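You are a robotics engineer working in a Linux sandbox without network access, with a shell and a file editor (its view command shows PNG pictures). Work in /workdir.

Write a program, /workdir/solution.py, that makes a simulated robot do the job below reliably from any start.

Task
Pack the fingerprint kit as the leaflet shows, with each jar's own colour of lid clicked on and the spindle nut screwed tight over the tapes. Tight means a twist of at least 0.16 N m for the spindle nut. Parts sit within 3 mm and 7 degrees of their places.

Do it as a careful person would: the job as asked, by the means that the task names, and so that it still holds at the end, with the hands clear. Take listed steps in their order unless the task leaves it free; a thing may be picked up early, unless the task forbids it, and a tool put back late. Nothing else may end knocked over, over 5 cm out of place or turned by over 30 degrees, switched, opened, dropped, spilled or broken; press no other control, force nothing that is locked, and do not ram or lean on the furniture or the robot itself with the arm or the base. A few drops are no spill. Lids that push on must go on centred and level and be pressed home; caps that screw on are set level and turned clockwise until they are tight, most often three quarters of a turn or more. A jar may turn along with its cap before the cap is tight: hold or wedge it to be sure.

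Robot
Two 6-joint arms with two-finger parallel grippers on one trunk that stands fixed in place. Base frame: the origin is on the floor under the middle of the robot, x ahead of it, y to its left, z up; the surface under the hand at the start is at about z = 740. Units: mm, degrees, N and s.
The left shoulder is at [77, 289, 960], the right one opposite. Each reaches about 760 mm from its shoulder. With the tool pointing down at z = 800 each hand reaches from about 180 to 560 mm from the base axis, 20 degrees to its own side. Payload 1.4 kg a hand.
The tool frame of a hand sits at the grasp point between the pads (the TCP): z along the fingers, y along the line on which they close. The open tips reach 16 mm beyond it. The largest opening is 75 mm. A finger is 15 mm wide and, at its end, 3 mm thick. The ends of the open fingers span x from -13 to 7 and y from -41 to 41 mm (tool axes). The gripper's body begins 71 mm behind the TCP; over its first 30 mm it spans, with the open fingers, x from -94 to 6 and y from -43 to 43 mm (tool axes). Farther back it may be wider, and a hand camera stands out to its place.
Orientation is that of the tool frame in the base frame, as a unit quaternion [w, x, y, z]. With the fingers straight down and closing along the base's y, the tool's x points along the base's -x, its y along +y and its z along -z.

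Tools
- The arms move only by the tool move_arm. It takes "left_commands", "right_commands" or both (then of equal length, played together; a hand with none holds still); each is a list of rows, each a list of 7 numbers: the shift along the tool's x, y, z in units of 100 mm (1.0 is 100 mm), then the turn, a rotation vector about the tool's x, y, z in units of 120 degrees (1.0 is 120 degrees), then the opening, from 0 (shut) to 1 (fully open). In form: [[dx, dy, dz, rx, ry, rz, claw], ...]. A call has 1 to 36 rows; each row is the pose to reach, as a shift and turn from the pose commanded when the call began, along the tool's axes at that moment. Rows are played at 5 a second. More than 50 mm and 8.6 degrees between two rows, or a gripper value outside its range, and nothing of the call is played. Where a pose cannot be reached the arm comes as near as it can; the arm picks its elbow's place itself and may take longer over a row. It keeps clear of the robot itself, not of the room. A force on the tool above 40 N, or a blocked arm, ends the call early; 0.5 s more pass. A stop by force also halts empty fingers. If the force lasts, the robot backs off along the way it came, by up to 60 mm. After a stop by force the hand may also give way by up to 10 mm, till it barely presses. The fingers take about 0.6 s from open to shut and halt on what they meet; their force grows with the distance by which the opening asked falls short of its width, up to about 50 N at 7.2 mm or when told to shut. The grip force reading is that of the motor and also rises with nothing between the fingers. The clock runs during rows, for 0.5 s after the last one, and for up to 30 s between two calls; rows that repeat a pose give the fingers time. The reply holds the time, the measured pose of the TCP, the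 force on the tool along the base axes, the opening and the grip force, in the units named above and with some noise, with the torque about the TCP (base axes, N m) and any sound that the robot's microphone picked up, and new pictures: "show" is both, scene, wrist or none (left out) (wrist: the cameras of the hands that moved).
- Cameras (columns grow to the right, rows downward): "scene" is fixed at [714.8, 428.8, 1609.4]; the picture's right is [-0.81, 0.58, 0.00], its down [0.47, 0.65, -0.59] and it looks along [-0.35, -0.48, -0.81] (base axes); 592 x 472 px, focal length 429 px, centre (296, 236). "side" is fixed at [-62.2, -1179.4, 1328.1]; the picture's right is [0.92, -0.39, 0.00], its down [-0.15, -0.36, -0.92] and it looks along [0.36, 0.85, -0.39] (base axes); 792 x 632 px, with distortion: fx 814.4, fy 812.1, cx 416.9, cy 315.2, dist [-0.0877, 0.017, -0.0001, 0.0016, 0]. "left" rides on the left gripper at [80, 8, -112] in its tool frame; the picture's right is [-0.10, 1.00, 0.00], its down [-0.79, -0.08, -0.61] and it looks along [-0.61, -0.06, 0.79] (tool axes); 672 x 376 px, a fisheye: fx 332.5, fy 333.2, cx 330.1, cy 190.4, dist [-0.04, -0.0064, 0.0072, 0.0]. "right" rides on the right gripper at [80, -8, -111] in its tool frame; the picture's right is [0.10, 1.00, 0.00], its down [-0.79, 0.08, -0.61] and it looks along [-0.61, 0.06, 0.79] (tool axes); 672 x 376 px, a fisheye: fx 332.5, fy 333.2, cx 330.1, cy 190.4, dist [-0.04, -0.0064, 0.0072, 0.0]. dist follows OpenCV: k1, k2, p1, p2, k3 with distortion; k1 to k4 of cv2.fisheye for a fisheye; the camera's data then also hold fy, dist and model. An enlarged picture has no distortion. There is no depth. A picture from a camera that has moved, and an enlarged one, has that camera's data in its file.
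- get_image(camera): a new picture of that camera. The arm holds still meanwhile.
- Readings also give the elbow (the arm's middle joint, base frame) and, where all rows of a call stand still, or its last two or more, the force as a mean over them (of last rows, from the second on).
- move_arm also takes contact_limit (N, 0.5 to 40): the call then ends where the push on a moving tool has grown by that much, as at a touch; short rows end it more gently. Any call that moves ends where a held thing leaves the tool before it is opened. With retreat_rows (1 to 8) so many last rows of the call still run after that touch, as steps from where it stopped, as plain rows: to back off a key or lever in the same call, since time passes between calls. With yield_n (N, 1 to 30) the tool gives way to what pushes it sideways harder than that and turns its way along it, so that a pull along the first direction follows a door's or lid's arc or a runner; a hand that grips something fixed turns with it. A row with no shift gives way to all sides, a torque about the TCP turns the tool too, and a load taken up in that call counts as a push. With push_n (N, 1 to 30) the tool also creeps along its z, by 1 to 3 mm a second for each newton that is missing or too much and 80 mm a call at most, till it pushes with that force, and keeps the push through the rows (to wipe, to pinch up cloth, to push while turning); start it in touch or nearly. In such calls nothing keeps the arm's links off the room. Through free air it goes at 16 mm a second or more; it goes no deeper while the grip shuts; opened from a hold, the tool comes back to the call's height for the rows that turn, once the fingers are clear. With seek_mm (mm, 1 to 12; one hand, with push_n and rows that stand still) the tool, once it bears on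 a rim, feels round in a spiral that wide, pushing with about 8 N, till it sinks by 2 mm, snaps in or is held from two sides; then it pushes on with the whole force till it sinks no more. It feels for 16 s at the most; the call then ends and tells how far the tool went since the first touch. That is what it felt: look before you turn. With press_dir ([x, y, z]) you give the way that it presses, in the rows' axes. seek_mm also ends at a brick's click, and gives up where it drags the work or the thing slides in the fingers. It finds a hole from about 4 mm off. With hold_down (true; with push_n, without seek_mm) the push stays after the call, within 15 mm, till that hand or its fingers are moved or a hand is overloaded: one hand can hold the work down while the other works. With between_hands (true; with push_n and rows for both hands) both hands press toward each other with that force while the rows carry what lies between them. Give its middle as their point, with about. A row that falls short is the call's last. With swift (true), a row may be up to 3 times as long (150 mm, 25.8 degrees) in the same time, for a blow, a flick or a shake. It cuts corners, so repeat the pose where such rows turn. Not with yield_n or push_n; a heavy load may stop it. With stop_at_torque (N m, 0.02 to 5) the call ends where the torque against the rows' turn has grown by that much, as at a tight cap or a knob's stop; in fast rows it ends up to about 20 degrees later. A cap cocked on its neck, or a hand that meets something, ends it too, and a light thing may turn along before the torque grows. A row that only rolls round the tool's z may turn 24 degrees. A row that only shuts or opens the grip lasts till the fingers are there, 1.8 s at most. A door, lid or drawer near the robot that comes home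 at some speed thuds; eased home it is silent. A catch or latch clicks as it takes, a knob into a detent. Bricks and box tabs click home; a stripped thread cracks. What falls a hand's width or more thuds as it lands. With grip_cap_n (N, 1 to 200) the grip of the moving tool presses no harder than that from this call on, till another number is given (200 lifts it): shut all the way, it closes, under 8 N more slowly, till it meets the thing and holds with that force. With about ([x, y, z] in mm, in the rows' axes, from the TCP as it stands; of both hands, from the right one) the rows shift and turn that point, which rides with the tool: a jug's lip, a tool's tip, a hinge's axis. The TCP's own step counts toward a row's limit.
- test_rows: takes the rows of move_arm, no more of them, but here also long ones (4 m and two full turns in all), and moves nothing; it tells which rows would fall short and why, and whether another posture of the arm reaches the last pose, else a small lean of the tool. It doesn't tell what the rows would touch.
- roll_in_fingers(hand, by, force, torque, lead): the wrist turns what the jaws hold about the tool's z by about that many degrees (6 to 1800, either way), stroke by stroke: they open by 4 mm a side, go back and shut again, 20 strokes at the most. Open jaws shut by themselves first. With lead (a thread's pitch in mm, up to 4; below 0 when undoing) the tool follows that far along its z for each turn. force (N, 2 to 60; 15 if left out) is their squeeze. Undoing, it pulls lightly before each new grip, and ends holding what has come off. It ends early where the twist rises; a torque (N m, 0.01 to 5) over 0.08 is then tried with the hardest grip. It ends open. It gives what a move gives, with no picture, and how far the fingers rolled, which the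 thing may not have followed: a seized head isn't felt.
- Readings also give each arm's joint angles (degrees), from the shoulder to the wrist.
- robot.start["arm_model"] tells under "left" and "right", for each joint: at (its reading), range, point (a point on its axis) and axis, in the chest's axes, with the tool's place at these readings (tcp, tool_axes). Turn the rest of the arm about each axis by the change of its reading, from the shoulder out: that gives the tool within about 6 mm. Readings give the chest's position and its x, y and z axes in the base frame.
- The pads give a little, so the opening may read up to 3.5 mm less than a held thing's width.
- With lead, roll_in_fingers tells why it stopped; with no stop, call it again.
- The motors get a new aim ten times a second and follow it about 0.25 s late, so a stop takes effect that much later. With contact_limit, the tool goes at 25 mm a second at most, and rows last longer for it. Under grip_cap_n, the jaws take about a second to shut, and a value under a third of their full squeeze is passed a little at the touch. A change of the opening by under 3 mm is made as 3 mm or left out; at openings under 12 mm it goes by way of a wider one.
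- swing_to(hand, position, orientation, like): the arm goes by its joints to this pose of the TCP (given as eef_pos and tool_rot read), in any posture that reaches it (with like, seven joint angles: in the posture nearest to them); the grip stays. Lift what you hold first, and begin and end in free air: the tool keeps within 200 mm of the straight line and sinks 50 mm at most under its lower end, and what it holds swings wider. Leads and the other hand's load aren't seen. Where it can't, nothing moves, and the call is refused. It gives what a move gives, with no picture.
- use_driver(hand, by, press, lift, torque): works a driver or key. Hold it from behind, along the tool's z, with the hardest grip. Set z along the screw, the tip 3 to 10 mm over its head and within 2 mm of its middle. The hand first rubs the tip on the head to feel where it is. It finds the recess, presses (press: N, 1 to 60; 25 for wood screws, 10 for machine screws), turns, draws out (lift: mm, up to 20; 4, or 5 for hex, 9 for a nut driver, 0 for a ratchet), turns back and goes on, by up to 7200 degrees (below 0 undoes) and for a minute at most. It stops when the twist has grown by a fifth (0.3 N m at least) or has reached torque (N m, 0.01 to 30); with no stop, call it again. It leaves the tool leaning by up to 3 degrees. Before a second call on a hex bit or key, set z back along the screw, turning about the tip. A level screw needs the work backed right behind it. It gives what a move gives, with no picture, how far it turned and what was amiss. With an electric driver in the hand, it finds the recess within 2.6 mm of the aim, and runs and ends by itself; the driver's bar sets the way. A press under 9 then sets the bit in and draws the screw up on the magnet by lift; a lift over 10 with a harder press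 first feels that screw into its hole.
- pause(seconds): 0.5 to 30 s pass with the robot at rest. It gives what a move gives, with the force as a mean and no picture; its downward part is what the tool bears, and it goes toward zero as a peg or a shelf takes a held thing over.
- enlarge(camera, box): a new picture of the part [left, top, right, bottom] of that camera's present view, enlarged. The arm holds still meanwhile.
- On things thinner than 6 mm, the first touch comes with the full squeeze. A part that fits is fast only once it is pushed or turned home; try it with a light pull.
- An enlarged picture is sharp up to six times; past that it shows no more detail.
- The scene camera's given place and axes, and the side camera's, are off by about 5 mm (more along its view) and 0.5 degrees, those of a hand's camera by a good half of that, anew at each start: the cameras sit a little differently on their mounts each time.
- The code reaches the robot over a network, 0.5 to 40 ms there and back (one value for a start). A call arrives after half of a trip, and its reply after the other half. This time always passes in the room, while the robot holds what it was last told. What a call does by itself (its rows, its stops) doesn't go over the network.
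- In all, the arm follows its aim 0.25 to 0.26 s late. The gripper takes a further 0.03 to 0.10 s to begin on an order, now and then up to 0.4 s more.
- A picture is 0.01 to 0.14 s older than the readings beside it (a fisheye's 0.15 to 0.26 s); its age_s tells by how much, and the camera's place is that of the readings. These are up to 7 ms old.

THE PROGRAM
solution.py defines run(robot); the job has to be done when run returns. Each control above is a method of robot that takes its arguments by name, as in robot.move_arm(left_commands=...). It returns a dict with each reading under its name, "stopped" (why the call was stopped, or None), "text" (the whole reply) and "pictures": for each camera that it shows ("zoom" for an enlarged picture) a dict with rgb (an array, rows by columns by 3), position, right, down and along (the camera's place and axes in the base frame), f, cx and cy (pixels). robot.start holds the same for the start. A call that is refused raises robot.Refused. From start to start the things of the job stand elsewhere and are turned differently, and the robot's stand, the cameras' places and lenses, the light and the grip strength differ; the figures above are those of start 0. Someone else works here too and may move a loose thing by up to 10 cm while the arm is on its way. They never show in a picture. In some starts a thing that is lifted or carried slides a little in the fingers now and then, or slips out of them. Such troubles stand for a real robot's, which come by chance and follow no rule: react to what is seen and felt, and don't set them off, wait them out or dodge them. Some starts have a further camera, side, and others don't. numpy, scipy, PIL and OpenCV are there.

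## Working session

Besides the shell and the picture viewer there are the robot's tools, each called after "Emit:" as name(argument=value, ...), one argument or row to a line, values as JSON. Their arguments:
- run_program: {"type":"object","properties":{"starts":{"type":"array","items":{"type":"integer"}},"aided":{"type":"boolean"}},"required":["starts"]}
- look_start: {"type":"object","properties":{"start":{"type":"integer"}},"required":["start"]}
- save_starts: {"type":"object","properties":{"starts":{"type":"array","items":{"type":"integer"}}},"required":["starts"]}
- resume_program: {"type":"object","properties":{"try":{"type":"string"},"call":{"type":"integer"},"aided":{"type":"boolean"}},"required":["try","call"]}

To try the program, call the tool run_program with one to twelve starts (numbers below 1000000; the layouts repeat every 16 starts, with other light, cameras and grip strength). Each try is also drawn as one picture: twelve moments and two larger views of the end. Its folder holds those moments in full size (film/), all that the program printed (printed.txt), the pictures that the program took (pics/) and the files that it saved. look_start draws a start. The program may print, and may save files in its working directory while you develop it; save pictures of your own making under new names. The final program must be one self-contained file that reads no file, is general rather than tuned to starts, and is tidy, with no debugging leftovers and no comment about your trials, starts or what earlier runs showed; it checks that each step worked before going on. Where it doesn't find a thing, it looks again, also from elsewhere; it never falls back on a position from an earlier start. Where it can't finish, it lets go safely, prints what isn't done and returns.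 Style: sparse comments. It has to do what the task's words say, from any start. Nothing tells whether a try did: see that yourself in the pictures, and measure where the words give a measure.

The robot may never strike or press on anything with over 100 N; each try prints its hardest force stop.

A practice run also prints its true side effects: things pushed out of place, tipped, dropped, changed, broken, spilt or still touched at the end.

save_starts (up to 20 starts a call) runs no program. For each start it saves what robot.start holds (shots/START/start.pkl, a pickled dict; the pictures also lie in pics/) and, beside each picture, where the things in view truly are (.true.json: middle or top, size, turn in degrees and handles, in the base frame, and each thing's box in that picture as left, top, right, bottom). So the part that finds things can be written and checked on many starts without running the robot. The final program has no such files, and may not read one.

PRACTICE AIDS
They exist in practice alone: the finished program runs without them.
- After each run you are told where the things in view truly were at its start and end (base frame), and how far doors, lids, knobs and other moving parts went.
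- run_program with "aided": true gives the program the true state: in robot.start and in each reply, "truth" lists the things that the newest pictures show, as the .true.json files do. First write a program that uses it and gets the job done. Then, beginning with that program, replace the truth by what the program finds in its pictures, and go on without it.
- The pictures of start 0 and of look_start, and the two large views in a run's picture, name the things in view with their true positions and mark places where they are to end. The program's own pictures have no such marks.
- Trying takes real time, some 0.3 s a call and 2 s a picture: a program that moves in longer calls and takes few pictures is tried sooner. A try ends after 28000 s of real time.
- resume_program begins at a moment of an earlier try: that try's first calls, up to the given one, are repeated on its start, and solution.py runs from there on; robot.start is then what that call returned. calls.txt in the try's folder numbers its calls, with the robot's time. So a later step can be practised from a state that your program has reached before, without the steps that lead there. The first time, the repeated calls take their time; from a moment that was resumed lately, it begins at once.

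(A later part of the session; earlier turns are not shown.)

```bash
cd /workdir && cat src/e_world.py src/f_survey.py
```

```text
from d_arm import *
#MAIN


# ---------------------------------------------------------------- the kit

Grip = namedtuple('Grip', 'width tips heading')  # height of the fingertips over the foot; heading None: any
# foot: its height at the start; entry: the way into its seat; rests: its middle's height and its turn once fallen over
Kind = namedtuple('Kind', 'shape patch foot entry squeeze grips rests', defaults=[()])
DEPTH = 22
SEATED = [0.6, 0.6, 0.4, 0.7, 0.7, 1.0]
JARS = Kind(JAR, ((20.5, 20.5), 0, 44), 0, DEPTH, 35, [Grip(42, 25, None)])
LIDS = Kind(LID, ((22.4, 22.4), 0, 15), 0, 10, 50, [Grip(44.8, 2.5, None)])
CARDS = Kind(CARD, ((8, 28), 14, 66, False), 8, DEPTH, 18, [Grip(56, 44, 0), Grip(16, 42, 90)], [(8, 90 * Y), (28, 90 * X)])
INKS = CARDS._replace(shape=INK)
TAPES = Kind(TAPE, ((27, 27), 0, 24), 0, 50, 25, [Grip(54, 5, None)])
NUTS = Kind(NUT, ((18, 18), 0, 18), 0, 12, 50, [Grip(36, 4, None), Grip(36, 9, None)])
TORCHES = Kind(TORCH, ((12.5, 12.5), 0, 84), 0, DEPTH, 35, [Grip(28.8, 64, None)], [(13.4, 88 * Y)])
LOUPES = Kind(LOUPE, ((19, 19), 0, 40), 0, DEPTH, 30, [Grip(35, 29, None)], [(19, 90 * Y)])
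BRUSHES = Kind(BRUSH, ((6, 6), 20, 82), 6, DEPTH, 22, [Grip(24, 112, None)], [(9.2, 87.3 * Y)])
WANDS = Kind(WAND, ((8, 8), 82, 102), 6, DEPTH, 35, [Grip(15.8, 80, None)], [(7.2, 88.7 * Y)])
KIT = [  # in the leaflet's order: name, kind, colour, place of the foot on the caddy, what it rests on
    ('black jar', JARS, BLACK, (-125, -40, -DEPTH), None),
    ('white jar', JARS, WHITE, (-60, -40, -DEPTH), None),
    ('red jar', JARS, RED, (5, -40, -DEPTH), None),
    ('black lid', LIDS, BLACK, (-125, -40, 36 - DEPTH), 'black jar'),
    ('white lid', LIDS, WHITE, (-60, -40, 36 - DEPTH), 'white jar'),
    ('red lid', LIDS, RED, (5, -40, 36 - DEPTH), 'red jar'),
    ('white cards', CARDS, WHITE, (66, -40, -DEPTH), None),
    ('black cards', CARDS, BLACK, (104, -40, -DEPTH), None),
    ('ink box', INKS, BLUE, (142, -40, -DEPTH), None),
    ('lower tape', TAPES, YELLOW, (125, 40, 0), None),
    ('upper tape', TAPES._replace(entry=26), YELLOW, (125, 40, 24), 'lower tape'),
    ('spindle nut', NUTS, BLACK, (125, 40, 50), 'upper tape'),
    ('torch', TORCHES, PURPLE, (-5, 42, -DEPTH), None),
    ('loupe', LOUPES, BRASS, (53, 42, -DEPTH), None),
    ('outer brush', BRUSHES, ORANGE, (-140, 42, -DEPTH), None),
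    ('inner brush', BRUSHES, ORANGE, (-98, 42, -DEPTH), None),
    ('wand', WANDS, BLACK, (-56, 42, -DEPTH), None)]


class Thing:
    def __init__(self, belief, name, shape, patch=None):
        self.belief, self.name, self.shape, self.patch = belief, name, shape, patch
        self.block = belief.add(np.ones(6))
        self.base = self.pivot = self.parent = None

    def put(self, T, sigma, parent=None):
        """The uncertainty is about the thing's foot in the parent's axes or, in a hand, about the pads in upright axes."""
        local = T if parent is None else inverse(parent.pose) @ T
        up = local[:3, 2]
        self.pivot = pose(PAD, np.c_[np.cross(Y, up), Y, up]) if isinstance(parent, Arm) else pose(local[:3, 3])
        self.base, self.parent = inverse(self.pivot) @ local, parent
        self.belief.fade(self.block, 0, sigma)

    def local(self, x):
        return self.pivot @ from_twist(x[..., self.block]) @ self.base

    def locate(self, x):
        return self.local(x) if self.parent is None else self.parent.locate(x) @ self.local(x)

    @property
    def pose(self):
        return self.locate(self.belief.mean)

    @property
    def known(self):
        return self.base is not None


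class Part(Thing):
    def __init__(self, belief, name, kind, colour, seat, support):
        super().__init__(belief, name, kind.shape, Patch(colour, *kind.patch))
        self.kind, self.seat, self.support = kind, pose(seat), support
        self.is_round, self.is_slim, self.done = kind.grips[0].heading is None, kind in (BRUSHES, WANDS), False
        self.middle = kind.shape.solids[:, [2, 5]].sum(1).max() / 2 * Z
        self.rests = [pose(height * Z, rotation(turn)) @ pose(-self.middle) for height, turn in kind.rests]
        self.origin, self.last, self.denied = None, None, []
        self.proven = False  # whether a hand's camera has shown it in its seat since it was last reached for

    @property
    def lies(self):
        return lean_of(self.pose) > 45

    def lose(self):
        self.last, self.base = self.pose[:3, 3], None

    def deny(self, reason):
        self.lose()
        self.denied.append(self.last)
        raise Failure(reason)

    def stand(self, T, spread):
        lean = 1.0 if self.kind.foot else 0.05
        self.put(T, [spread, spread, 0.1 + lean / 3, lean, lean, 0.01 if self.is_round and lean_of(T) < 45 else spread])


class FixedCamera:
    def __init__(self, belief, name, picture):
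        self.name, self.picture = name, picture
        self.block = belief.add([7, 7, 7, 0.5, 0.5, 0.5])

    def camera(self, x, picture):
        place = picture.nominal[:3, 3]
        return pose(place) @ from_twist(x[..., self.block]) @ pose(-place) @ picture.nominal


class World:
    """What is known of the things on the table, kept up to date from the cameras."""

    def __init__(self, robot):
        self.robot, self.belief = robot, Belief()
        self.arms = [Arm(robot, self.belief, name) for name in SIDES]
        pictures = robot.start['pictures']
        self.cameras = [FixedCamera(self.belief, name, Picture(pictures[name])) for name in ('scene', 'side') if name in pictures]
        self.caddy = Thing(self.belief, 'caddy', CADDY, Patch(GREEN, (170, 80), TABLE - DECK, 0, False))
        self.leaflet = Thing(self.belief, 'leaflet', LEAFLET, Patch(GREEN, (1, 73), 11, 80, False))
        self.racks = [Thing(self.belief, 'brush rack', BRUSH_RACK), Thing(self.belief, 'card rack', CARD_RACK)]
        self.parts = {row[0]: Part(self.belief, *row) for row in KIT}

    def things(self, *left_out):
        things = [self.caddy, *self.parts.values(), *self.racks, self.leaflet]
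        return [thing for thing in things if thing.known and thing not in left_out]

    def seat(self, part):
        return self.caddy.pose @ part.seat

    def robot_solids(self, source):
        arms = [group for arm in self.arms for group in arm.solids(whole=arm is not source)]
        return [(pose(2 * (X + Z)), FURNITURE.solids[1:])] + arms

    def view(self, source, picture):
        return View(picture, source.camera(self.belief.mean, picture), Solids(self.robot_solids(source)))

    def fit(self, source, picture, thing, blinds):
        relative = lambda x: inverse(source.camera(x, picture)) @ thing.locate(x)
        to_camera = inverse(source.camera(self.belief.mean, picture))
        # The line where a part enters the caddy looks like its foot, so the deck hides a little more than it does.
        groups = blinds + [(raised(other.pose, 2.5 * (other is self.caddy)), other.shape.cores) for other in self.things(thing)]
        fit = Fit(picture, thing.shape, *self.belief.predict(relative), Solids([(to_camera @ T, rows) for T, rows in groups]))
        fit.source = source
        share, count = (0.55, 60) if thing is self.caddy else (0.36 if isinstance(source, Arm) else 0.6, 20)
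        agrees = fit.share > share + 0.03 * fit.surprise and fit.surprise < 9
        fit.good, fit.amiss = agrees and fit.count >= count, not agrees and fit.size >= count
        fit.plain = fit.good and fit.share > 0.5
        log('     ', source.name, thing.name, 'ok' if fit.good else 'NO', 'share', fit.share, 'n', fit.count, 'of', fit.size, 'sur', fit.surprise, to_twist(inverse(fit.guess) @ fit.pose)) if fit.count and not getattr(self, 'quiet', 0) else 0  #DBG
        return fit, relative

    def weigh(self, shots, thing, doubts=()):
        """Fits a thing to pictures and learns from them. A doubt is a way in which it may have shifted, with a cost."""
        belief, options = self.belief, []
        before, blinds = (belief.mean, belief.cov), [self.robot_solids(source) for source, _ in shots]
        for block, cost, shift, sigma in [(thing.block, 0, 0, np.zeros(6)), *doubts]:
            if options and cost + max(option[0] for option in options) >= 24 * sum(fit.size >= 12 for fit in options[0][1]):
                continue
            belief.mean, belief.cov = (value.copy() for value in before)
            belief.mean[block] += shift
            belief.loosen(block, sigma)
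            fits = []
            self.quiet = bool(options)  #DBG
            for shot, solids in zip(shots, blinds):
                fit, relative = self.fit(*shot, thing, solids)
                fit.shifted = bool(options)
                fits.append(fit)
                if fit.good:
                    belief.update(relative, fit.pose, fit.information, fit.pull)
            if not options or any(fit.good for fit in fits):
                merit = sum(map(Fit.merit, fits, options[0][1] if options else fits))
                options.append((merit - cost, fits, (belief.mean, belief.cov)))
        self.quiet = False  #DBG
        _, fits, (belief.mean, belief.cov) = max(options, key=lambda option: option[0])
        if fits[0].shifted: log('    DOUBT', thing.name, '+'.join(f.source.name for f in fits), 'share', np.array([f.share for f in options[0][1]]), np.array([f.share for f in fits]), 'merit', options[0][0], _, to_twist(inverse(options[0][1][0].guess) @ fits[0].pose))  #DBG
        for fit in fits: self.draw(fit.picture, fit)  #DBG
        return fits

    def observe(self, source, picture, things):
        for thing in things:
            self.weigh([(source, picture)], thing)
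        if not getattr(self, 'hush', 0): self.save(source, picture)  #DBG

    def draw(self, picture, fit):  #DBG
        if not hasattr(picture, 'drawn'): picture.drawn = cv2.resize((255 * (picture.rgb[:, :, ::-1] / 255) ** 0.7).astype(np.uint8), None, fx=1.5, fy=1.5, interpolation=cv2.INTER_CUBIC)  #DBG
        if fit.count:  #DBG
            for (u, v), hit in zip(picture.project(apply(fit.pose, fit.rows[:, 0])) * 1.5 + 0.25, fit.hits): cv2.circle(picture.drawn, (int(u * 4), int(v * 4)), 3, ((0, 255, 0) if fit.good else (255, 255, 0)) if hit else (0, 0, 255), -1, cv2.LINE_AA, 2)  #DBG
    def dump(self, *args, name=None):  #DBG
        file = name or 'd%03d.pkl' % self.shots  #DBG
        robots = [self.robot] + [a.robot for a in self.arms]; self.robot = self.arms[0].robot = self.arms[1].robot = None  #DBG
        def state(o): return {k: v for k, v in vars(o).items() if isinstance(v, (np.ndarray, float, bool, int, type(None)))}  #DBG
        things = [self.caddy, *self.parts.values(), *self.racks, self.leaflet]  #DBG
        name = lambda o: o and o.name  #DBG
        pickle.dump(dict(args=args, belief=state(self.belief), world=state(self), arms=[(state(a), name(a.load)) for a in self.arms], things=[(state(t), name(t.parent)) for t in things]), open(file, 'wb'))  #DBG
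        self.robot, self.arms[0].robot, self.arms[1].robot = robots  #DBG
    def restore(self, file):  #DBG
        d = pickle.load(open(file, 'rb')); things = [self.caddy, *self.parts.values(), *self.racks, self.leaflet]; by = {o.name: o for o in things + self.arms}  #DBG
        vars(self.belief).update(d['belief']); vars(self).update({k: v for k, v in d['world'].items() if k != 'robot'})  #DBG
        for a, (st, load) in zip(self.arms, d['arms']): st.pop('robot', 0); vars(a).update(st); a.load = by.get(load)  #DBG
        for t, (st, parent) in zip(things, d['things']): vars(t).update(st); t.parent = by.get(parent)  #DBG
        return d['args']  #DBG
    def save(self, source, picture):  #DBG
        self.shots = getattr(self, 'shots', 0) + 1  #DBG
        log('   shot', self.shots, 't', max(float(a.clock) for a in self.arms))  #DBG
        if hasattr(picture, 'drawn'): cv2.imwrite('s%03d.jpg' % self.shots, picture.drawn, [cv2.IMWRITE_JPEG_QUALITY, 85])  #DBG

    def snap(self, source):
        reply = self.robot.get_image(camera=source.name); self.truth = np.array(reply.get('truth') or [], object); return Picture(reply['pictures'][source.name])  #DBG
        return Picture(self.robot.get_image(camera=source.name)['pictures'][source.name])

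    def zoom(self, source, point, size):
        """An enlarged picture, so many mm wide, around a point; None if the camera doesn't show it."""
        place = source.camera(self.belief.mean, source.picture)
        local = apply(inverse(place), point[None])
        centre = source.picture.project(local)[0]
        if local[0, 2] < 20 or not source.picture.holds(centre):
            return None
        half = np.minimum(max(size * source.picture.focal[0] / norm(local), source.picture.size[0] / 6), source.picture.size) / 2
        centre = np.clip(centre, half, source.picture.size - half)
        box = [int(value) for value in (*(centre - half), *(centre + half))]
        return Picture(self.robot.enlarge(camera=source.name, box=box)['pictures']['zoom'])

    def examine(self, part, doubts, arm=None, thorough=False):
        """Measures a part with a hand's camera and, unless that plainly shows it unmoved, with the fixed ones too.

        Returns the fits of the part and those of the caddy."""
        doubts, shots, decks = [(part.block, *doubt) for doubt in doubts], [], []
        neighbours = [thing for thing in self.things(part, self.caddy, self.leaflet) if norm((thing.pose - part.pose)[:2, 3]) < 130]
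        for source in [arm] * bool(arm) + self.cameras:
            picture = self.snap(arm) if source is arm else self.zoom(source, locus(part.pose, 25 * Z), 220)
            if picture:
                shots.append((source, picture))
                decks += self.weigh(shots[-1:], self.caddy, [(arm.wander, 4, 0, 5 * WANDER)] if source is arm else ())
                self.hush = True  #DBG
                self.observe(source, picture, neighbours)
                self.hush = False  #DBG
            if source is arm and part.parent is arm: self.dump(source.name, part.name, picture.nominal, name='h%03d.pkl' % (self.shots + 1))  #DBG
            if source is arm and not thorough:
                before = self.belief.mean, self.belief.cov
                fits = self.weigh(shots, part, doubts)
                if fits[0].plain and not fits[0].shifted:
                    self.save(*shots[0])  #DBG
                    return fits, decks
                self.belief.mean, self.belief.cov = before
        fits = self.weigh(shots, part, doubts); [self.save(*shot) for shot in shots]; return fits, decks  #DBG
        return self.weigh(shots, part, doubts), decks

    def confirm(self, part, doubts, arm=None):
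        """Measures a part anew; false if edges and colour speak against its being there."""
        fits = [fit for fit in self.examine(part, doubts, arm)[0] if fit.size >= 20]
        if not fits or any(fit.plain for fit in fits):
            return True
        colour = part.patch.match([self.view(fit.source, fit.picture) for fit in fits], part.pose[None])[0]
        log('  colour', colour, 'share', [round(float(fit.share), 2) for fit in fits], [fit.size for fit in fits])  #DBG
        return max(fit.share + 0.1 * fit.good for fit in fits) + max(colour, 0) / 2 > 0.55

    def check_mount(self, arm, picture):
        relative = lambda x: inverse(arm.camera(x, picture)) @ arm.locate(x)
        fit = Fit(picture, finger_shape(arm.width), *self.belief.predict(relative), Solids([]))
        if fit.share > 0.6: pickle.dump(dict(arm=arm.name, q=arm.q, play=arm.play, thing='fingers', pose=fit.pose, info=fit.information, pull=fit.pull, nominal=picture.nominal, t=float(arm.clock)), open('fits.pkl', 'ab'))  #DBG
        if fit.share > 0.6:
            self.belief.update(relative, fit.pose, 0.3 * fit.information, 0.3 * fit.pull)
from e_world import *
#MAIN


# ---------------------------------------------------------------- the survey

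LOOKOUTS = [((250, 330, 965), 0, 0), ((290, 130, 965), -20, 0), ((330, 30, 940), -45, 30), ((370, 90, 935), -110, -15),
            ((430, 170, 945), 60, 0), ((480, 320, 945), 0, 8), ((420, 450, 945), -75, 0), ((280, 480, 965), 10, 0)]
WHOLE = (WORK_LOW, WORK_HIGH)


def around(points, radius):
    points = np.atleast_2d(points)[:, :2]
    return np.maximum(points.min(0) - radius, WORK_LOW), np.minimum(points.max(0) + radius, WORK_HIGH)


class Surveyor(World):
    surveys = 0

    def park(self, arm):
        if abs(arm.q - PARKED).max() > 5:
            arm.sync()
            arm.follow([PARKED], hold=1)

    def tour(self, arm):
        arm.sync()
        aside = (0, 20, -20)[self.surveys % 3]
        for position, heading, pitch in LOOKOUTS:
            q = arm.solve(tool_pose(np.multiply(position, [1, arm.side, 1]), heading * arm.side + aside, pitch))
            if np.isfinite(q).all():
                arm.follow([np.clip(q, JOINT_LOW, JOINT_HIGH)], hold=2, opening=OPEN)
                yield self.snap(arm)
        self.park(arm)

    def fixed_shots(self):
        shots = [(camera, self.snap(camera)) for camera in self.cameras]
        shots += [(camera, self.zoom(camera, np.array([450, 280 * side, 760]), 700)) for camera in self.cameras for side in (1, -1)]
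        return [(camera, picture) for camera, picture in shots if picture]

    def find_caddy(self, shots):
        views = [self.view(*shot) for shot in shots]
        guesses = self.caddy.patch.search(views, pose(DECK * Z), range(0, 180, 12), *WHOLE, Solids([]))
        best, before = (0, None), self.caddy.pose if self.caddy.known else None
        for T in [T @ spin(Z, flip) for _, T in guesses for flip in (0, 180)]:
            for source, picture in shots:
                self.caddy.put(T, [14, 14, 0.2, 0.01, 0.01, 5])
                fit, relative = self.fit(source, picture, self.caddy, self.robot_solids(source))
                if fit.good and fit.count * fit.share ** 2 > best[0]:
                    best = fit.count * fit.share ** 2, T, fit, relative
        self.caddy.base = None
        if best[0] > 120:
            _, T, fit, relative = best
            self.caddy.put(T, [100, 100, 0.2, 0.01, 0.01, 30])
            self.belief.update(relative, fit.pose, fit.information, fit.pull)
        elif before is not None:
            self.caddy.put(before, [3, 3, 0.2, 0.01, 0.01, 1])
        log('caddy', best[0], self.caddy.known and self.caddy.pose[:3, 3], before is not None and before[:3, 3])  #DBG
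        return best[0] > 120

    def check_caddy(self, shots):
        fits = (self.weigh([shot], self.caddy, [(self.caddy.block, 4, 0, [6, 6, 0, 0, 0, 3])])[0] for shot in shots)
        return self.caddy.known and any(fit.good and fit.share > 0.75 for fit in fits) or self.find_caddy(shots)

    def survey(self):
        """Looks the table over with all cameras, which also calibrates them, and finds what isn't known yet."""
        for arm in self.arms:
            self.park(arm)
        shots = self.fixed_shots()
        found = self.check_caddy(shots)
        for arm in self.arms:
            found = found or any(self.check_caddy([(arm, picture)]) for picture in self.tour(arm))
            self.park(arm)
        if not found:
            raise Failure('the caddy is not to be seen')
        views = []
        for source, picture in shots:
            self.observe(source, picture, [self.caddy])
            views.append(self.view(source, picture))
        for arm in self.arms:
            for picture in self.tour(arm):
                self.check_mount(arm, picture)
                self.observe(arm, picture, self.things(self.leaflet))
                views.append(self.view(arm, picture))
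        self.surveys += 1
        self.find_all(views, shots)
        for source, picture in shots:
            self.observe(source, picture, self.things())

    def taken(self, *left_out):
        groups = [(thing.pose, thing.shape.solids) for thing in self.things(*left_out)]
        if self.leaflet.known:
            groups.append((self.leaflet.pose, Shape().solid((150, 101, 100), (165, 225, 200)).solids))
        return Solids(groups)

    def find_all(self, views, shots):
        if not self.leaflet.known:
            rest = pose((TABLE + 3) * Z) @ spin(Y, 30)
            _, T = self.leaflet.patch.search(views, rest, range(-30, 31, 10), (500, -400), (900, 250), self.taken())[0]
            log('leaflet', _, T[:3, 3], yaw_of(T))  #DBG
            self.leaflet.put(T, [6, 6, 1, 0.3, 1, 5])
            for source, picture in shots:
                self.observe(source, picture, [self.leaflet])
            log('leaflet', self.leaflet.pose[:3, 3], yaw_of(self.leaflet.pose))  #DBG
        for view in views:
            view.cover(Solids([(self.leaflet.pose, LEAFLET.solids[:1] + [0, 0, 0, 3, 8, 5, 0])]))
        spots = grid(range(220, 700, 30), range(-450, 451, 30), [TABLE])
        names, weights = np.moveaxis([view.colours(spots[:, None] + 45 * circle(8)) for view in views], 1, 0)
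        self.tabletop = spots[((weights * (names <= GLARE)).sum(0) > 0.5 * weights.sum(0)).all(1)]
        self.find_seated(views)
        loose = [part for part in self.parts.values() if not part.done]
        gone = [part for part in loose if not part.known or part.patch.match(views, part.pose[None])[0] < 0.15]
        log('gone', [part.name for part in gone])  #DBG
        for part in loose:
            doubles = not part.kind.foot and any(part.patch.colour == other.patch.colour for other in gone)
            if part.known and (part in gone or doubles):
                part.lose()
        self.find(views, {part: around(part.last, 140) for part in loose if not part.known and part.last is not None}, 0.3)
        self.find(views, {part: WHOLE for part in loose if not part.known and part.kind not in (WANDS, CARDS)})
        for rack, kinds in zip(self.racks, ((BRUSHES, WANDS), (CARDS, INKS))):
            self.find_row(views, rack, [part for part in loose if part.kind in kinds], gone)
        for part in loose:
            if part.last is not None and (part in gone or not part.known):
                self.find_fallen(views, part)

    def find_seated(self, views):
        """A part that was lost sight of at its seat may be in it after all. Colour is no proof, nor does it tell lid from jar."""
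        for part in self.parts.values():
            if not part.known and part.origin is not None and part.kind is not LIDS:
                seat = raised(self.seat(part), 11 * (part.kind is NUTS))
                if norm(part.last[:2] - seat[:2, 3]) < 15 and part.patch.match(views, seat[None])[0] > 0.22:
                    log('found seated', part.name)  #DBG
                    part.put(seat, SEATED, self.caddy)
                    part.done = part.proven or part.kind is NUTS

    def find_fallen(self, views, part):
        """A part may have fallen over, or onto something. Colour gives likely places, and edges tell how it lies."""
        upright, taken = part.pose if part.known else None, self.taken(part)
        options = [(0.65 if upright is None else max(0.65, self.trace(views, part, upright)[0] + 0.08), None)]
        region = around([part.last, part.last if part.origin is None else part.origin[:3, 3]], 200)
        for rest in [pose(), *part.rests]:
            yaws = np.arange(0, 1 if part.is_round and lean_of(rest) < 45 else 180, 15)
            for level in (TABLE, TABLE + 20, DECK):
                for _, T in part.patch.search(views, raised(rest, level), yaws, *region, taken)[:2]:
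                    centre = locus(T, part.patch.centre)
                    turned = pose(centre) @ spin(Z, 2 * yaws) @ pose(-centre) @ T
                    colours = part.patch.match(views, turned)
                    if level == TABLE or taken.distance(np.array([*centre[:2], level - 2])) < 0:
                        options += [self.trace(views, part, T) for T in turned[colours > max(0.22, 0.7 * colours.max())]]
        score, T = max(options, key=lambda option: option[0])
        log('fallen', part.name, options[0][0], score, *([] if T is None else [locus(T, part.middle), T[2, :3], T[:2, 2]]))  #DBG
        self.options = options  #DBG
        if T is not None and not part.is_round:
            flipped = T @ pose(2 * part.middle) @ spin(X, 180)
            log('lettering', [sum(view.lettering(T) for view in views) for T in (T, flipped)])  #DBG
            T = max(T, flipped, key=lambda T: sum(view.lettering(T) for view in views))
        part.base = None
        if T is not None or upright is not None:
            part.stand(upright if T is None else T, 3)

    def trace(self, views, part, T):
        """Shifts and turns a pose on the level to fit the nearest views; returns how well it then fits, and the pose."""
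        middle, shares = locus(T, part.middle), []
        nearest = sorted(views, key=lambda view: view.colours(middle[None])[1][0] * view.picture.focal[0] / norm(view.eye - middle))
        self.quiet = True  #DBG
        for view, spread in zip(nearest[-3:] + nearest[-7:], [7] * 3 + [2] * 7):
            part.stand(T, spread)
            fit, _ = self.fit(view, view.picture, part, [])
            shares += [fit.score / max(fit.length, 1) + 0.4] * (spread == 2 and fit.size >= 20)
            if fit.share > 0.5:
                seen = inverse(view.to_camera) @ fit.pose
                T = spin(Z, yaw_of(seen @ inverse(T))) @ T
                T = pose((locus(seen, part.middle) - locus(T, part.middle)) * [1, 1, 0]) @ T
        self.quiet = False  #DBG
        denials = sum(norm(T[:3, 3] - spot) < 12 for spot in part.denied)
        overlaps = self.taken(part).distance(locus(T, part.middle)) < 3
        return np.mean(shares or 0) + part.patch.match(views, T[None])[0] / 2 - 0.1 * denials - overlaps, T

    def find_row(self, views, rack, members, gone):
        """Seeks the faint members of a rack beside the plain ones; the row shows how the rack and its cards are turned."""
        feet = [part.pose[:3, 3] for part in members if part.known]
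        self.find(views, {part: around(np.mean(feet, 0), 130) if feet else WHOLE for part in members if not part.known})
        row = [part for part in members if part.known and part.origin is None]
        if len(row) == 3 and any(part in gone for part in row):
            feet = np.array([part.pose[:2, 3] for part in row])
            along = np.linalg.svd(feet - feet.mean(0))[2][0]
            rack.put(pose([*feet.mean(0), TABLE]) @ spin(Z, np.degrees(np.arctan2(*along[::-1]))), [3, 3, 0.1, 0.05, 0.05, 3])
        for part in row:
            if part in gone and rack.known:
                part.stand(pose(part.pose[:3, 3], rack.pose[:3, :3]), 3)

    def find(self, views, regions, least=0.22):
        """Seeks each part in its region. Things of one colour match each other's places too, so these are shared out jointly."""
        parts, matches = list(regions), []
        for i, part in enumerate(parts):
            yaws, taken = [0] if part.is_round else range(0, 180, 20), self.taken(*self.racks if part.kind.foot else ())
            for score, T in part.patch.search(views, pose((TABLE + part.kind.foot) * Z), yaws, *regions[part], taken):
                score -= 0.1 * sum(norm(T[:2, 3] - spot[:2]) < 15 for spot in part.denied)
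                if score > least and all(norm(T[:2, 3] - other.pose[:2, 3]) > 30 for other in self.parts.values() if other.known):
                    matches.append((score, i, T))
        spots, table, poses = [], np.zeros((len(parts), len(matches))), {}
        for score, i, T in sorted(matches, key=lambda match: -match[0]):
            j = next((j for j, spot in enumerate(spots) if norm(T[:2, 3] - spot) < 30), len(spots))
            spots += [T[:2, 3]] * (j == len(spots))
            table[i, j], poses[i, j] = max((table[i, j], poses.get((i, j))), (score ** 2, T), key=lambda entry: entry[0])
        for i, j in zip(*linear_sum_assignment(table, maximize=True)):
            if table[i, j]:
                parts[i].stand(poses[i, j], 3)
                log('found', parts[i].name, table[i, j] ** 0.5, poses[i, j][:2, 3], yaw_of(poses[i, j]), 'next', np.sort(np.delete(table[i], j))[-2:] ** 0.5)  #DBG
```

```bash
cd /workdir && cat src/d_arm.py src/g_plan.py
```

```text
from c2_detect import *
#MAIN


# ---------------------------------------------------------------- the arms

FRICTION = np.array([0.04, 0.3, 0.15, 0.55, 0.4, 0.45])
STIFFNESS = np.array([5.2, 6.1, 4.5, 0.38, 0.18, 0.16])
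BACKLASH = np.array([0.137, 0.055, 0.015, 0.08, 0.04, 0.04])
SAG = np.array([0, 0.035, 0.045, 0.3, 0.6, 0])
WANDER = np.array([0.05, 0.06, 0.06, 0.09, 0.09, 0.09])
FOOTING = np.array([0, 0, -3, 0, -1.0, 0])
PARKED = np.array([-35, -35, 115, 70, 90, 0], float)
OPEN = 75.0
PAD = np.array([-0.5, 0, 11])
BODY = Solids([(pose(), FURNITURE.solids[1:])])
FINGER = np.array([  # spheres: x, z, radius
    (5, 14.5, 1.5), (-0.5, 14.5, 1.5), (-6, 10, 2), (5, 8, 2), (-12, 4, 2.3), (4.5, 1, 2.5), (-4, 2, 2.5), (-19, -3, 2.8),
    (4, -7, 3.2), (-8, -8, 3), (-25, -11, 3.5), (3.5, -15, 4), (-10, -17, 4), (-33, -21, 5), (2, -24, 5.5), (-15, -27, 6),
    (-42, -31, 7), (0, -35, 8), (-20, -38, 8.5), (-55, -42, 8), (-3, -48, 11), (-25, -52, 11), (-48, -52, 10), (-68, -49, 9),
    (-86, -51, 9)])
HAND = np.vstack([grid(range(-84, 0, 20), (-33, -11, 11, 33), [-70], [11]), grid([-44], [0], (-100, -130, -160), [30]),
                  (-85, 0, -95, 18), grid(range(0, 70, 15), [0], [-120], [9]),
                  moved(pose((85, 0, -115)) @ spin(Y, -37), grid(*[(-5.5, 5.5)] * 3, [9]))])
LIMBS = {1: grid([0], [0], range(135, 270, 65), [42]), 2: np.c_[between((0, 0, 30), (245, 0, 60), 5), np.full(5, 36)],
         3: np.array([(0, 0, 0, 38), (50, 0, -74, 38), (78, 0, -74, 34)])}


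def reachable(q):
    if not np.isfinite(q).all():
        raise Failure('a pose is out of reach')
    return q


def strides(side, path):
    """How many rows each step of a path takes at full pace."""
    poses = forward(side, path)
    steps = to_twist(inverse(poses[:-1]) @ poses[1:])
    return np.maximum(norm(steps[:, :3], axis=1) / 44, norm(steps[:, 3:], axis=1) / 7.2)


def limb_spheres(side, q):
    frames = links(side, q)
    return np.concatenate([moved(frames[i], spheres) for i, spheres in LIMBS.items()], -2)


def hand_spheres(side, opening):
    x, z, radius = FINGER.T
    hand = HAND + np.outer(HAND[:, 0] >= 0, [0, 8 * side, 0, 0])
    return np.vstack([np.c_[x, sign * (opening / 2 + radius), z, radius] for sign in (1, -1)] + [hand])


class Arm:
    """Moves one arm, and learns how its true pose differs from what its motors read."""

    def __init__(self, robot, belief, name):
        self.robot, self.belief, self.name, self.side = robot, belief, name, SIDES[name]
        self.errors = belief.add(np.r_[0.8, 0.7, 0.7, 3.5, 3, 3, 0.02 + BACKLASH / 4, 0.03 + SAG / 4])
        self.wander = belief.add(WANDER)
        self.base = belief.add([13, 7, 4, 0.3, 0.5, 0.5])
        self.mount = belief.add([3, 3, 3, 0.3, 0.3, 0.3])
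        self.leads = np.array([-FRICTION, FRICTION])
        self.play, self.q, self.opening, self.load, self.heard = np.zeros(6), None, OPEN, None, ''
        self.snags = []  # tool poses near which something went wrong
        self.read(robot.start)
        self.command = forward(self.side, self.q)
        self.picture = Picture(robot.start['pictures'][name])
        self.eye = inverse(self.command) @ self.picture.nominal

    def read(self, reply, path=()):
        get = lambda key: np.array(reply[f'{self.name}_{key}'])
        q = get('joint angles')[[0, 1, 3, 4, 5, 6]]
        T, turn = forward(self.side, q), Rotation.from_quat(np.roll(get('tool_rot'), -1))
        miss = np.r_[get('eef_pos') - T[:3, 3], (turn * Rotation.from_matrix(T[:3, :3].T)).as_rotvec(degrees=True)]
        rates = jacobian(self.side, q) * np.repeat([np.pi / 180, 1], 3)[:, None]
        q = q + np.linalg.solve(rates.T @ rates + np.eye(6), rates.T @ miss)
        if self.q is not None:
            steps = np.diff(np.vstack([self.q, *path, q]), axis=0)
            for step in steps:
                self.play = self.play_after(step)
            self.belief.fade(self.wander, np.exp(-abs(steps).sum(0) / 10 - abs(steps).sum() / 100), WANDER)
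        self.q, self.width = q, float(get('gripper_width'))
        self.force, self.torque = get('force'), get('ft_torque')
        self.heard += str(reply.get('heard') or '')
        self.clock = reply['clock']  #DBG

    def play_after(self, step):
        return np.clip(self.play + step / 0.15, -1, 1)

    def offsets(self, x, q):
        """True joint angles less their readings: zero errors, play, sag, and a foot shift that fades at full stretch."""
        *frames, tool = links(self.side, q)
        reach = np.hypot(*np.moveaxis(np.array(frames + [tool])[..., :2, 3] - shoulder(self.side)[:2], -1, 0))
        hand = (reach[4] + reach[6]) / 2
        weight = np.stack([0 * hand, 11 * reach[2] + 9 * reach[3] + 13 * hand - 33 * reach[1],
                           9 * (reach[3] - reach[2]) + 13 * (hand - reach[2]), 12 * (hand - reach[3]),
                           700 * np.cos(np.radians(q[..., 4])), 0 * hand], -1) / 1000
        zero, play, sag = np.split(x[..., self.errors], 3, -1)
        nudge = pose(shoulder(self.side)) @ from_twist(0.01 * (FOOTING + x[..., self.base])) @ pose(-shoulder(self.side))
        shift = 100 * (backward(self.side, nudge @ tool) - q)
        shift *= 8.6 / np.maximum(abs(shift).max(-1, keepdims=True), 8.6)
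        return zero + (play - BACKLASH) * self.play_after(q - self.q) + (sag + SAG) * weight + shift + x[..., self.wander]

    def locate(self, x, q=None):
        q = self.q if q is None else q
        return forward(self.side, q + self.offsets(x, q))

    def camera(self, x, picture):
        return self.locate(x) @ self.eye @ from_twist(x[..., self.mount])

    @property
    def pose(self):
        return self.locate(self.belief.mean)

    def solids(self, whole=True):
        """What hides things from a camera; the hand's own sees only the fingers."""
        groups = [(self.pose, finger_shape(self.width).solids)]
        if whole:
            limbs = limb_spheres(self.side, backward(self.side, self.pose))
            spheres = np.vstack([limbs, moved(self.pose, hand_spheres(self.side, 0)[-17:])])
            groups.append((pose(), np.c_[spheres[:, [0, 1, 2, 3, 3, 3]], np.ones(len(spheres))]))
        return groups

    def solve(self, T):
        """The readings at which the tool truly has these poses."""
        q = true = backward(self.side, T)
        for _ in range(7):
            q = true - self.offsets(self.belief.mean, q)
        return q

    def leeway(self, q):
        """Room to the joint limits and to the robot's body; the robot enforces both on its readings."""
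        spheres = moved(forward(self.side, q), hand_spheres(self.side, 90))
        spheres[..., -8:, 3] += 13  # the camera
        return np.minimum(slack(q), (BODY.distance(spheres[..., :3], 60) - spheres[..., 3]).min(-1) - 4)

    def send(self, path, opening=None, hold=0, **options):
        """Plays one row for each set of joint angles; returns why the arm stopped short, if it did."""
        self.opening = self.opening if opening is None else float(np.clip(opening, 0, OPEN))
        path = reachable(np.vstack([self.aim, path] + [path[-1]] * hold))
        counts = (strides(self.side, path) / 1.11).astype(int) + 2
        path = np.vstack([np.linspace(a, b, count)[1:] for a, b, count in zip(path, path[1:], counts)])
        for part in np.array_split(path, (len(path) + 35) // 36):
            poses = forward(self.side, part)
            steps = to_twist(inverse(self.command) @ poses) / np.repeat([100, 120], 3)
            rows = np.c_[steps, np.full(len(part), self.opening / OPEN)]
            reply = self.robot.move_arm(**{f'{self.name}_commands': rows.tolist()}, **options)
            extra = {k: v for k, v in reply.items() if v and not k.startswith(('left', 'right', 'chest', 'clock', 'pictures', 'text', 'truth'))}; lines = [l for l in reply['text'].split('\n') if not l.startswith(('left_', 'right_', 'chest', 'clock')) and 'joints allow' not in l]  #DBG
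            if extra or lines: log('    REPLY', extra, lines)  #DBG
            if reply['stopped'] or 'out of reach' in reply['text']:
                self.read(reply)
                self.command = forward(self.side, self.q)
                if 'left the tool' in str(reply['stopped']):
                    raise Failure('it has slipped out of the fingers')
                return reply['stopped'] or 'out of reach'
            self.read(reply, part[:-hold - 3])
            self.command = poses[-1]
        return ''

    @property
    def aim(self):
        return backward(self.side, self.command)

    def sync(self):
        """Gives the last command anew, since a stop of either arm shifts the commands of both."""
        position, turn = self.command[:3, 3], np.roll(Rotation.from_matrix(self.command[:3, :3]).as_quat(), 1)
        with suppress(self.robot.Refused):
            self.read(self.robot.swing_to(hand=self.name, position=position.tolist(), orientation=turn.tolist(),
                                          like=np.insert(self.aim, 2, 0).tolist()))
            return  #DBG
        log('    SYNC REFUSED')  #DBG

    def follow(self, *legs, speeds=(1.0,), **options):
        """Runs through legs of joint angles, easing in and out, and leading each joint by its friction at the end."""
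        rows = self.aim[None]
        for leg, speed in zip(legs, speeds):
            path = reachable(np.vstack([rows[-1], leg]))
            path = np.vstack([np.linspace(a, b, 8, endpoint=False) for a, b in zip(path, path[1:])] + [path[-1]])
            clock = np.r_[0, np.cumsum(strides(self.side, path) / speed + 1e-6)]
            moments = easing(int(clock[-1]) + 3) * clock[-1]
            rows = np.vstack([rows, np.array([np.interp(moments, clock, joint) for joint in path.T]).T])
        rows[-1] += self.lead(rows[-1] - rows[-3])
        return self.send(rows[1:], **options)

    def slide(self, T, point=np.zeros(3), step=12, hold=2, **options):
        """A straight move that brings a point of the tool to its place; wrist joints that are nearly right stay put."""
        start, goal = self.pose, reachable(self.solve(T))
        still = abs(goal - self.q) < [0, 0, 0, 0, 0.6, 0.6]
        near = self.locate(self.belief.mean, np.where(still, self.q, goal))
        way = to_twist(inverse(start) @ pose(locus(T, point) - locus(near, point)) @ near)
        count = int(max(norm(way[:3]), 5 * norm(way[3:])) / step) + 3
        path = self.solve(start @ from_twist(np.outer(easing(count), way)))
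        self.goal = np.where(still, self.q, path[-1])
        return self.send(path + np.where(still, self.aim - path[-1], self.lead(path[-1] - self.q)), hold=hold, **options)

    def lead(self, change):
        share = np.clip(change / 0.06, -1, 1)
        return self.leads.mean(0) + share * (self.leads[1] - self.leads[0]) / 2

    def lower(self, T, point=np.zeros(3), tolerance=np.inf):
        """Comes down to a pose in free air, anew if it lands too far aside, and learns how far the joints trail."""
        for attempt in range(5):
            if attempt:
                self.slide(raised(T, 8), point, hold=0)
                self.sync()
            start = self.q
            stopped = self.slide(T, point)
            miss = locus(self.pose, point) - locus(T, point)
            if stopped or miss[2] > 8:
                log('    BLOCKED', miss)  #DBG
                raise Failure('the arm was stopped on its way down')
            for j in np.flatnonzero((abs(self.goal - start) > 0.4) & (miss[2] < 1.8)):
                self.leads[int(self.goal[j] > start[j]), j] += 0.25 * np.clip(self.goal[j] - self.q[j], -0.6, 0.6)
            log('    lower', miss, 'dq', self.goal - start, 'err', self.goal - self.q)  #DBG
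            if norm(miss * [1, 1, 0.4]) < tolerance + 0.2 * attempt:
                return
        if norm(miss) > 4:
            raise Failure('the hand does not get to its place')

    def bear(self, force=np.zeros(3), torque=np.zeros(3), point=np.zeros(3), rows=1, **options):
        """Aims each joint beyond its reading by as much as gives this force and torque at a point of the tool."""
        rates = jacobian(self.side, backward(self.side, self.pose))
        effort = rates.T @ np.r_[force / 1000, torque + np.cross(self.pose[:3, :3] @ point, force) / 1000]
        return self.send(np.linspace(self.aim, self.q + effort / STIFFNESS, rows + 1)[1:], **options)

    def rise(self, height):
        """Goes straight up, as far as the arm reaches."""
        poses = raised(self.pose, np.arange(height, 0, -5))
        usable = self.leeway(self.solve(poses)) > min(0, self.leeway(self.q)) - 1
        if usable.any():
            self.slide(poses[usable.argmax()])

    def creep(self, rows, force, **options):
        """Goes down by up to 3 mm a row, or till it bears on something. Rows that stand still don't scatter the aim."""
        self.send(self.aim[None], hold=rows - 1, push_n=force, press_dir=(-self.command[2, :3]).tolist(), **options)
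        self.command = forward(self.side, self.q)

    def twist(self, poses, torque):
        """Turns through the poses; returns whether the torque ended that early."""
        path = self.solve(poses)
        return 'torque' in self.send(path + self.lead(path[-1] - path[-2]), hold=1, stop_at_torque=torque)

    def squeeze(self, force):
        self.send(self.aim[None], 0, hold=2, grip_cap_n=force)

    def open(self, opening):
        self.send(self.aim[None], opening, hold=2)
from f_survey import *
#MAIN


# ---------------------------------------------------------------- planning

PITCHES = np.r_[-30:30:5, 30:61:1.25]
STEEP = np.r_[PITCHES, 62.5:71:2.5, 80:111:10, -110:-59:10]
SPARE = 12
Plan = namedtuple('Plan', 'cost arm grip grasp site')


def grasps(part, grip):
    """Tool poses in a part's frame, by pitch and heading."""
    headings = np.arange(0, 360, 12.0) if grip.heading is None else grip.heading + np.array([0.0, 180])
    turns = tool_pose(np.zeros(3), headings, (STEEP if part.lies else PITCHES)[:, None]) @ pose(-PAD)
    tips = moved(turns, np.insert(FINGER[:2], 1, 0, axis=1))
    return raised(turns, grip.tips - (tips[..., 2] - tips[..., 3]).min(-1))


def hover_height(part, grip):
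    return 2 * part.middle[2] - grip.tips + 30


def heading_of(T):
    return np.degrees(np.arctan2(-T[0, 1], T[1, 1]))


def arc(side, start, end):
    """Tool poses that swing about the shoulder and keep what is held upright."""
    ends, leans = [], []
    for T in (start, end):
        x, y, _ = T[:3, 3] - shoulder(side)
        swing = np.degrees(np.arctan2(y, x))
        ends.append([swing, np.hypot(x, y), T[2, 3], swing + wrap(heading_of(T) - swing)])
        leans.append(spin(Z, -heading_of(T)) @ pose(turn=T[:3, :3]))
    share = np.linspace(0, 1, 16)
    swing, radius, height, heading = np.linspace(*ends, len(share)).T
    position = shoulder(side) * [1, 1, 0] + np.c_[radius * np.cos(np.radians(swing)), radius * np.sin(np.radians(swing)), height]
    return pose(position) @ spin(Z, heading) @ leans[0] @ from_twist(np.outer(share, to_twist(inverse(leans[0]) @ leans[1])))


class Planner(Surveyor):
    venture = None  # the arm that travelled last, and its goal

    def obstacles(self, arm, *left_out):
        other = next(other for other in self.arms if other is not arm)
        hand = moved(forward(other.side, PARKED), hand_spheres(other.side, OPEN))
        low, high = hand[:, :3].min(0) - 20, hand[:, :3].max(0) + 20
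        groups = [(pose(), FURNITURE.solids), (pose(), Shape().solid((low + high) / 2, (high - low) / 2).solids)]
        return groups + [(thing.pose, thing.shape.solids) for thing in self.things(*left_out)]

    def gaps(self, arm, poses, spheres, obstacles):
        """How far the spheres that ride on the tool, and those of the limbs, are from the obstacles."""
        spheres = np.concatenate([moved(poses, spheres), limb_spheres(arm.side, backward(arm.side, poses))], -2)
        return obstacles.distance(spheres[..., :3], 80) - spheres[..., 3], norm(spheres[..., :3] - poses[..., None, :3, 3], axis=-1)

    def rate(self, arm, poses, opening, lift, groups, margin=0):
        """The cost of lowering the hand to each of these poses; infinite where it can't be done."""
        flat = poses.reshape(-1, 4, 4)
        q, above, cost = arm.solve(flat), arm.solve(raised(flat, lift)), np.full(len(flat), np.inf)
        leeway = np.minimum(arm.leeway(q) - 0.5, arm.leeway(above))
        usable, heights = leeway > 0, np.r_[np.linspace(0, lift, 4), lift + 25, lift + 50]
        q, elbow, stack = q[usable], np.minimum(q, above)[usable, 2], raised(flat[usable][:, None], heights)
        if usable.any():
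            gaps, far = self.gaps(arm, stack, hand_spheres(arm.side, opening), Solids(groups))
            room = (gaps / (1.5 + 0.05 * far)).min(1)
            strain = (np.maximum(60 - elbow, 0) / 14) ** 2 + (np.maximum(11 - slack(q), 0) / 3) ** 2 + ((q[:, 4] - 90) / 25) ** 2
            strain += (q[:, 5] / 120) ** 2 + (lean_of(flat[usable] @ DOWN) / 30) ** 2 + 10 * np.maximum(margin - leeway[usable], 0)
            for T in arm.snags:
                strain += 8 * np.exp(-((to_twist(inverse(T) @ flat[usable]) / np.repeat([120, 25], 3)) ** 2).sum(1))
            want = np.maximum(2.5 - room, 0)
            cost[usable] = np.where(room.min(1) > -0.15, strain + 3 * want.max(1) ** 2 + 10 * want.mean(1), np.inf)
        return cost.reshape(poses.shape[:-2])

    def rate_grasps(self, part, T, lift, second_grip=4):
        """For each arm and grip, the costs of taking or leaving the part at this pose, by pitch and heading."""
        costs = {}
        for arm in self.arms:
            for grip in part.kind.grips:
                poses = grasps(part, grip)
                palm = moved(poses, HAND)
                fits = (Solids([(pose(), part.shape.solids)]).distance(palm[..., :3]) - palm[..., 3]).min(-1) > 3
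                in_view = arm.picture.holds(arm.picture.project(apply(inverse(poses @ arm.eye), -10 * Z[None])[..., 0, :]))
                height = max(lift, hover_height(part, grip))
                cost = self.rate(arm, T @ poses, grip.width + SPARE, height, self.obstacles(arm, part), margin=2.5)
                costs[arm, grip] = np.where(fits, cost + second_grip * part.kind.grips.index(grip) + 3 * ~in_view, np.inf)
        return costs

    def plan(self, part):
        """The best way to take a part to its seat, or else to a free site from which it can be taken there."""
        def join(first, second, extra, site):
            totals = {key: first[key] + second[key].min(1, keepdims=True) + extra for key in first}
            arm, grip = key = min(totals, key=lambda key: totals[key].min())
            return Plan(totals[key].min(), arm, grip, grasps(part, grip).reshape(-1, 4, 4)[totals[key].argmin()], site)

        source = self.rate_grasps(part, part.pose, 0)
        goals = [(self.rate_grasps(part, self.seat(part), part.kind.entry + 25, 20 if part.kind is NUTS else 6), 0, None)]
        best = join(source, *goals[0])
        log('direct', best.cost)  #DBG
        for sites in self.stages(part):
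            if best.cost > 20:
                relays = [(self.rate_grasps(part, site, 0), site) for site in sites]
                for _ in range(1 + part.lies):
                    goals += [(relay, min(join(relay, *goal).cost for goal in goals) + 8, site) for relay, site in relays]
                best = min((join(source, *goal) for goal in goals), key=lambda plan: plan.cost)
        if not np.isfinite(best.cost):
            part.lose()
            raise Failure('no grip reaches it')
        log('plan', part.name, best.cost, best.arm.name, best.grip, 'pitch', np.degrees(np.arcsin(-best.grasp[2, 0])), 'heading', heading_of(part.pose @ best.grasp), 'site', None if best.site is None else best.site[:2, 3], 'q', best.arm.solve(part.pose @ best.grasp))  #DBG
        return best

    def stages(self, part):
        """Where a part may be set down on its way: upright and, before that, lying as it does but turned."""
        if not part.is_slim:
            yield self.free_sites(part)
        if part.lies:
            near = self.free_sites(part, [np.sign(part.pose[1, 3])], 330)[:4, None] @ spin(Z, np.arange(0, 360, 30))
            if not part.is_slim:
                yield near[:, :1 if part.is_round else 6].reshape(-1, 4, 4)
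            yield near.reshape(-1, 4, 4) @ max(part.rests, key=lambda T: abs(T[2, :3] @ part.pose[2, :3]))

    def plan_strokes(self, nut):
        """The grasp from which the hand turns the nut farthest with ease, and that angle."""
        options = []
        for (arm, grip), costs in self.rate_grasps(nut, nut.pose, 0).items():
            for count in range(1, 17):
                costs = np.maximum(costs, np.roll(costs, 1, axis=1))
                grasp = grasps(nut, grip).reshape(-1, 4, 4)[costs.argmin()]
                options.append((Plan(costs.min() + 200 / count, arm, grip, grasp, None), 12.0 * count))
        plan, sweep = min(options, key=lambda option: option[0].cost)
        log('strokes', plan.cost, plan.arm.name, 'pitch', np.degrees(np.arcsin(-plan.grasp[2, 0])), 'heading', heading_of(nut.pose @ plan.grasp), sweep)  #DBG
        if not np.isfinite(plan.cost):
            raise Failure('no grip can turn it')
        return plan, sweep

    def free_sites(self, part, sides=(1, -1), handy=450):
        solids = Solids([(pose(), FURNITURE.solids[1:])] + [(thing.pose, thing.shape.solids) for thing in self.things(part)])
        room = solids.distance(self.tabletop + 20 * Z, 100)
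        reach = np.max([norm(self.tabletop[:, :2] - shoulder(side)[:2], axis=1) for side in sides], 0)
        merit, sites = np.where(room > max(50, part.middle[2] + 6), room - np.maximum(reach, handy) / 3, -np.inf), []
        while len(sites) < 8 and np.isfinite(merit).any():
            sites.append(self.tabletop[merit.argmax()])
            merit[norm(self.tabletop - sites[-1], axis=1) < 70] = -np.inf
        return pose(np.reshape(sites, (-1, 3)))

    def travel(self, arm, goal, opening=None):
        """Takes the tool up, across and down to a pose, clear of everything."""
        arm.sync()
        start, load, self.venture = arm.pose, arm.load, (arm, goal)
        spheres = hand_spheres(arm.side, max(arm.width, opening or 0))
        if load:
            spheres = np.vstack([spheres, moved(load.local(self.belief.mean), load.shape.spheres)])
        obstacles, options = Solids(self.obstacles(arm, load)), []
        lowest, tilts = min(start[2, 3], goal[2, 3]), [0] if load and load.kind is JARS else [0, 20]
        cramped = lambda T: T[0, 3] < 230 and T[2, 3] < 880
        detours = [0, 100] if cramped(start) or cramped(goal) else [0]
        for detour, tilt, height, radius in grid(detours, tilts, np.arange(lowest, 1120, 25), (800, 540, 440, 360, 280)):
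            tops = []
            for T in (start, goal):
                out = (T[:3, 3] - shoulder(arm.side)) * [1, 1, 0]
                shift = max(height - T[2, 3], 0) * Z - unit(out) * max(norm(out) - radius, 0) + detour * cramped(T) * X
                tops.append(pose(shift) @ T @ spin(-Y, tilt))
            legs = [arc(arm.side, a, b) for a, b in zip([start, *tops], [*tops, goal])]
            paths = [arm.solve(leg[1:]) for leg in legs]
            leeway = arm.leeway(np.vstack(paths)).min() - min(0, arm.leeway(arm.q)) + 1
            if leeway > 0:
                gaps = self.gaps(arm, np.array(legs), spheres, obstacles)[0]
                wanted = np.minimum(20, np.array([gaps[0, 0], np.full(gaps.shape[-1], 99), gaps[2, -1]])[:, None] - 2)
                least = np.minimum(wanted, 0.3 * wanted) - 1
                room = min(((gaps - least) / (wanted - least)).min(), leeway)
                speeds = np.clip(gaps.min((1, 2)) / 30, 0.45, 0.8 if load else 1)
                steps = [(path, speed) for path, speed, leg in zip(paths, speeds, legs) if norm(leg[0] - leg[-1]) > 0.01]
                options += [(min(room, 1) - height / 1500, steps)] * int(room >= 0)
                if room >= 0: options[-1] += (detour, tilt, height, radius, room, speeds)  #DBG
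                if room >= 1:
                    break
        if not options:
            self.dump(arm.name, goal, opening)  #DBG
            raise Failure('the way there is blocked')
        paths, speeds = zip(*max(options, key=lambda option: option[0])[1])
        log('  travel', arm.name, goal[:3, 3], 'via', *max(options, key=lambda option: option[0])[2:])  #DBG
        if arm.follow(*paths, speeds=speeds, opening=opening, hold=2):
            raise Failure('the arm was stopped on its way')

    def park(self, arm):
        if self.leaflet.known and arm.pose[2, 3] < 925:
            self.travel(arm, arm.locate(self.belief.mean, PARKED))
        super().park(arm)
```

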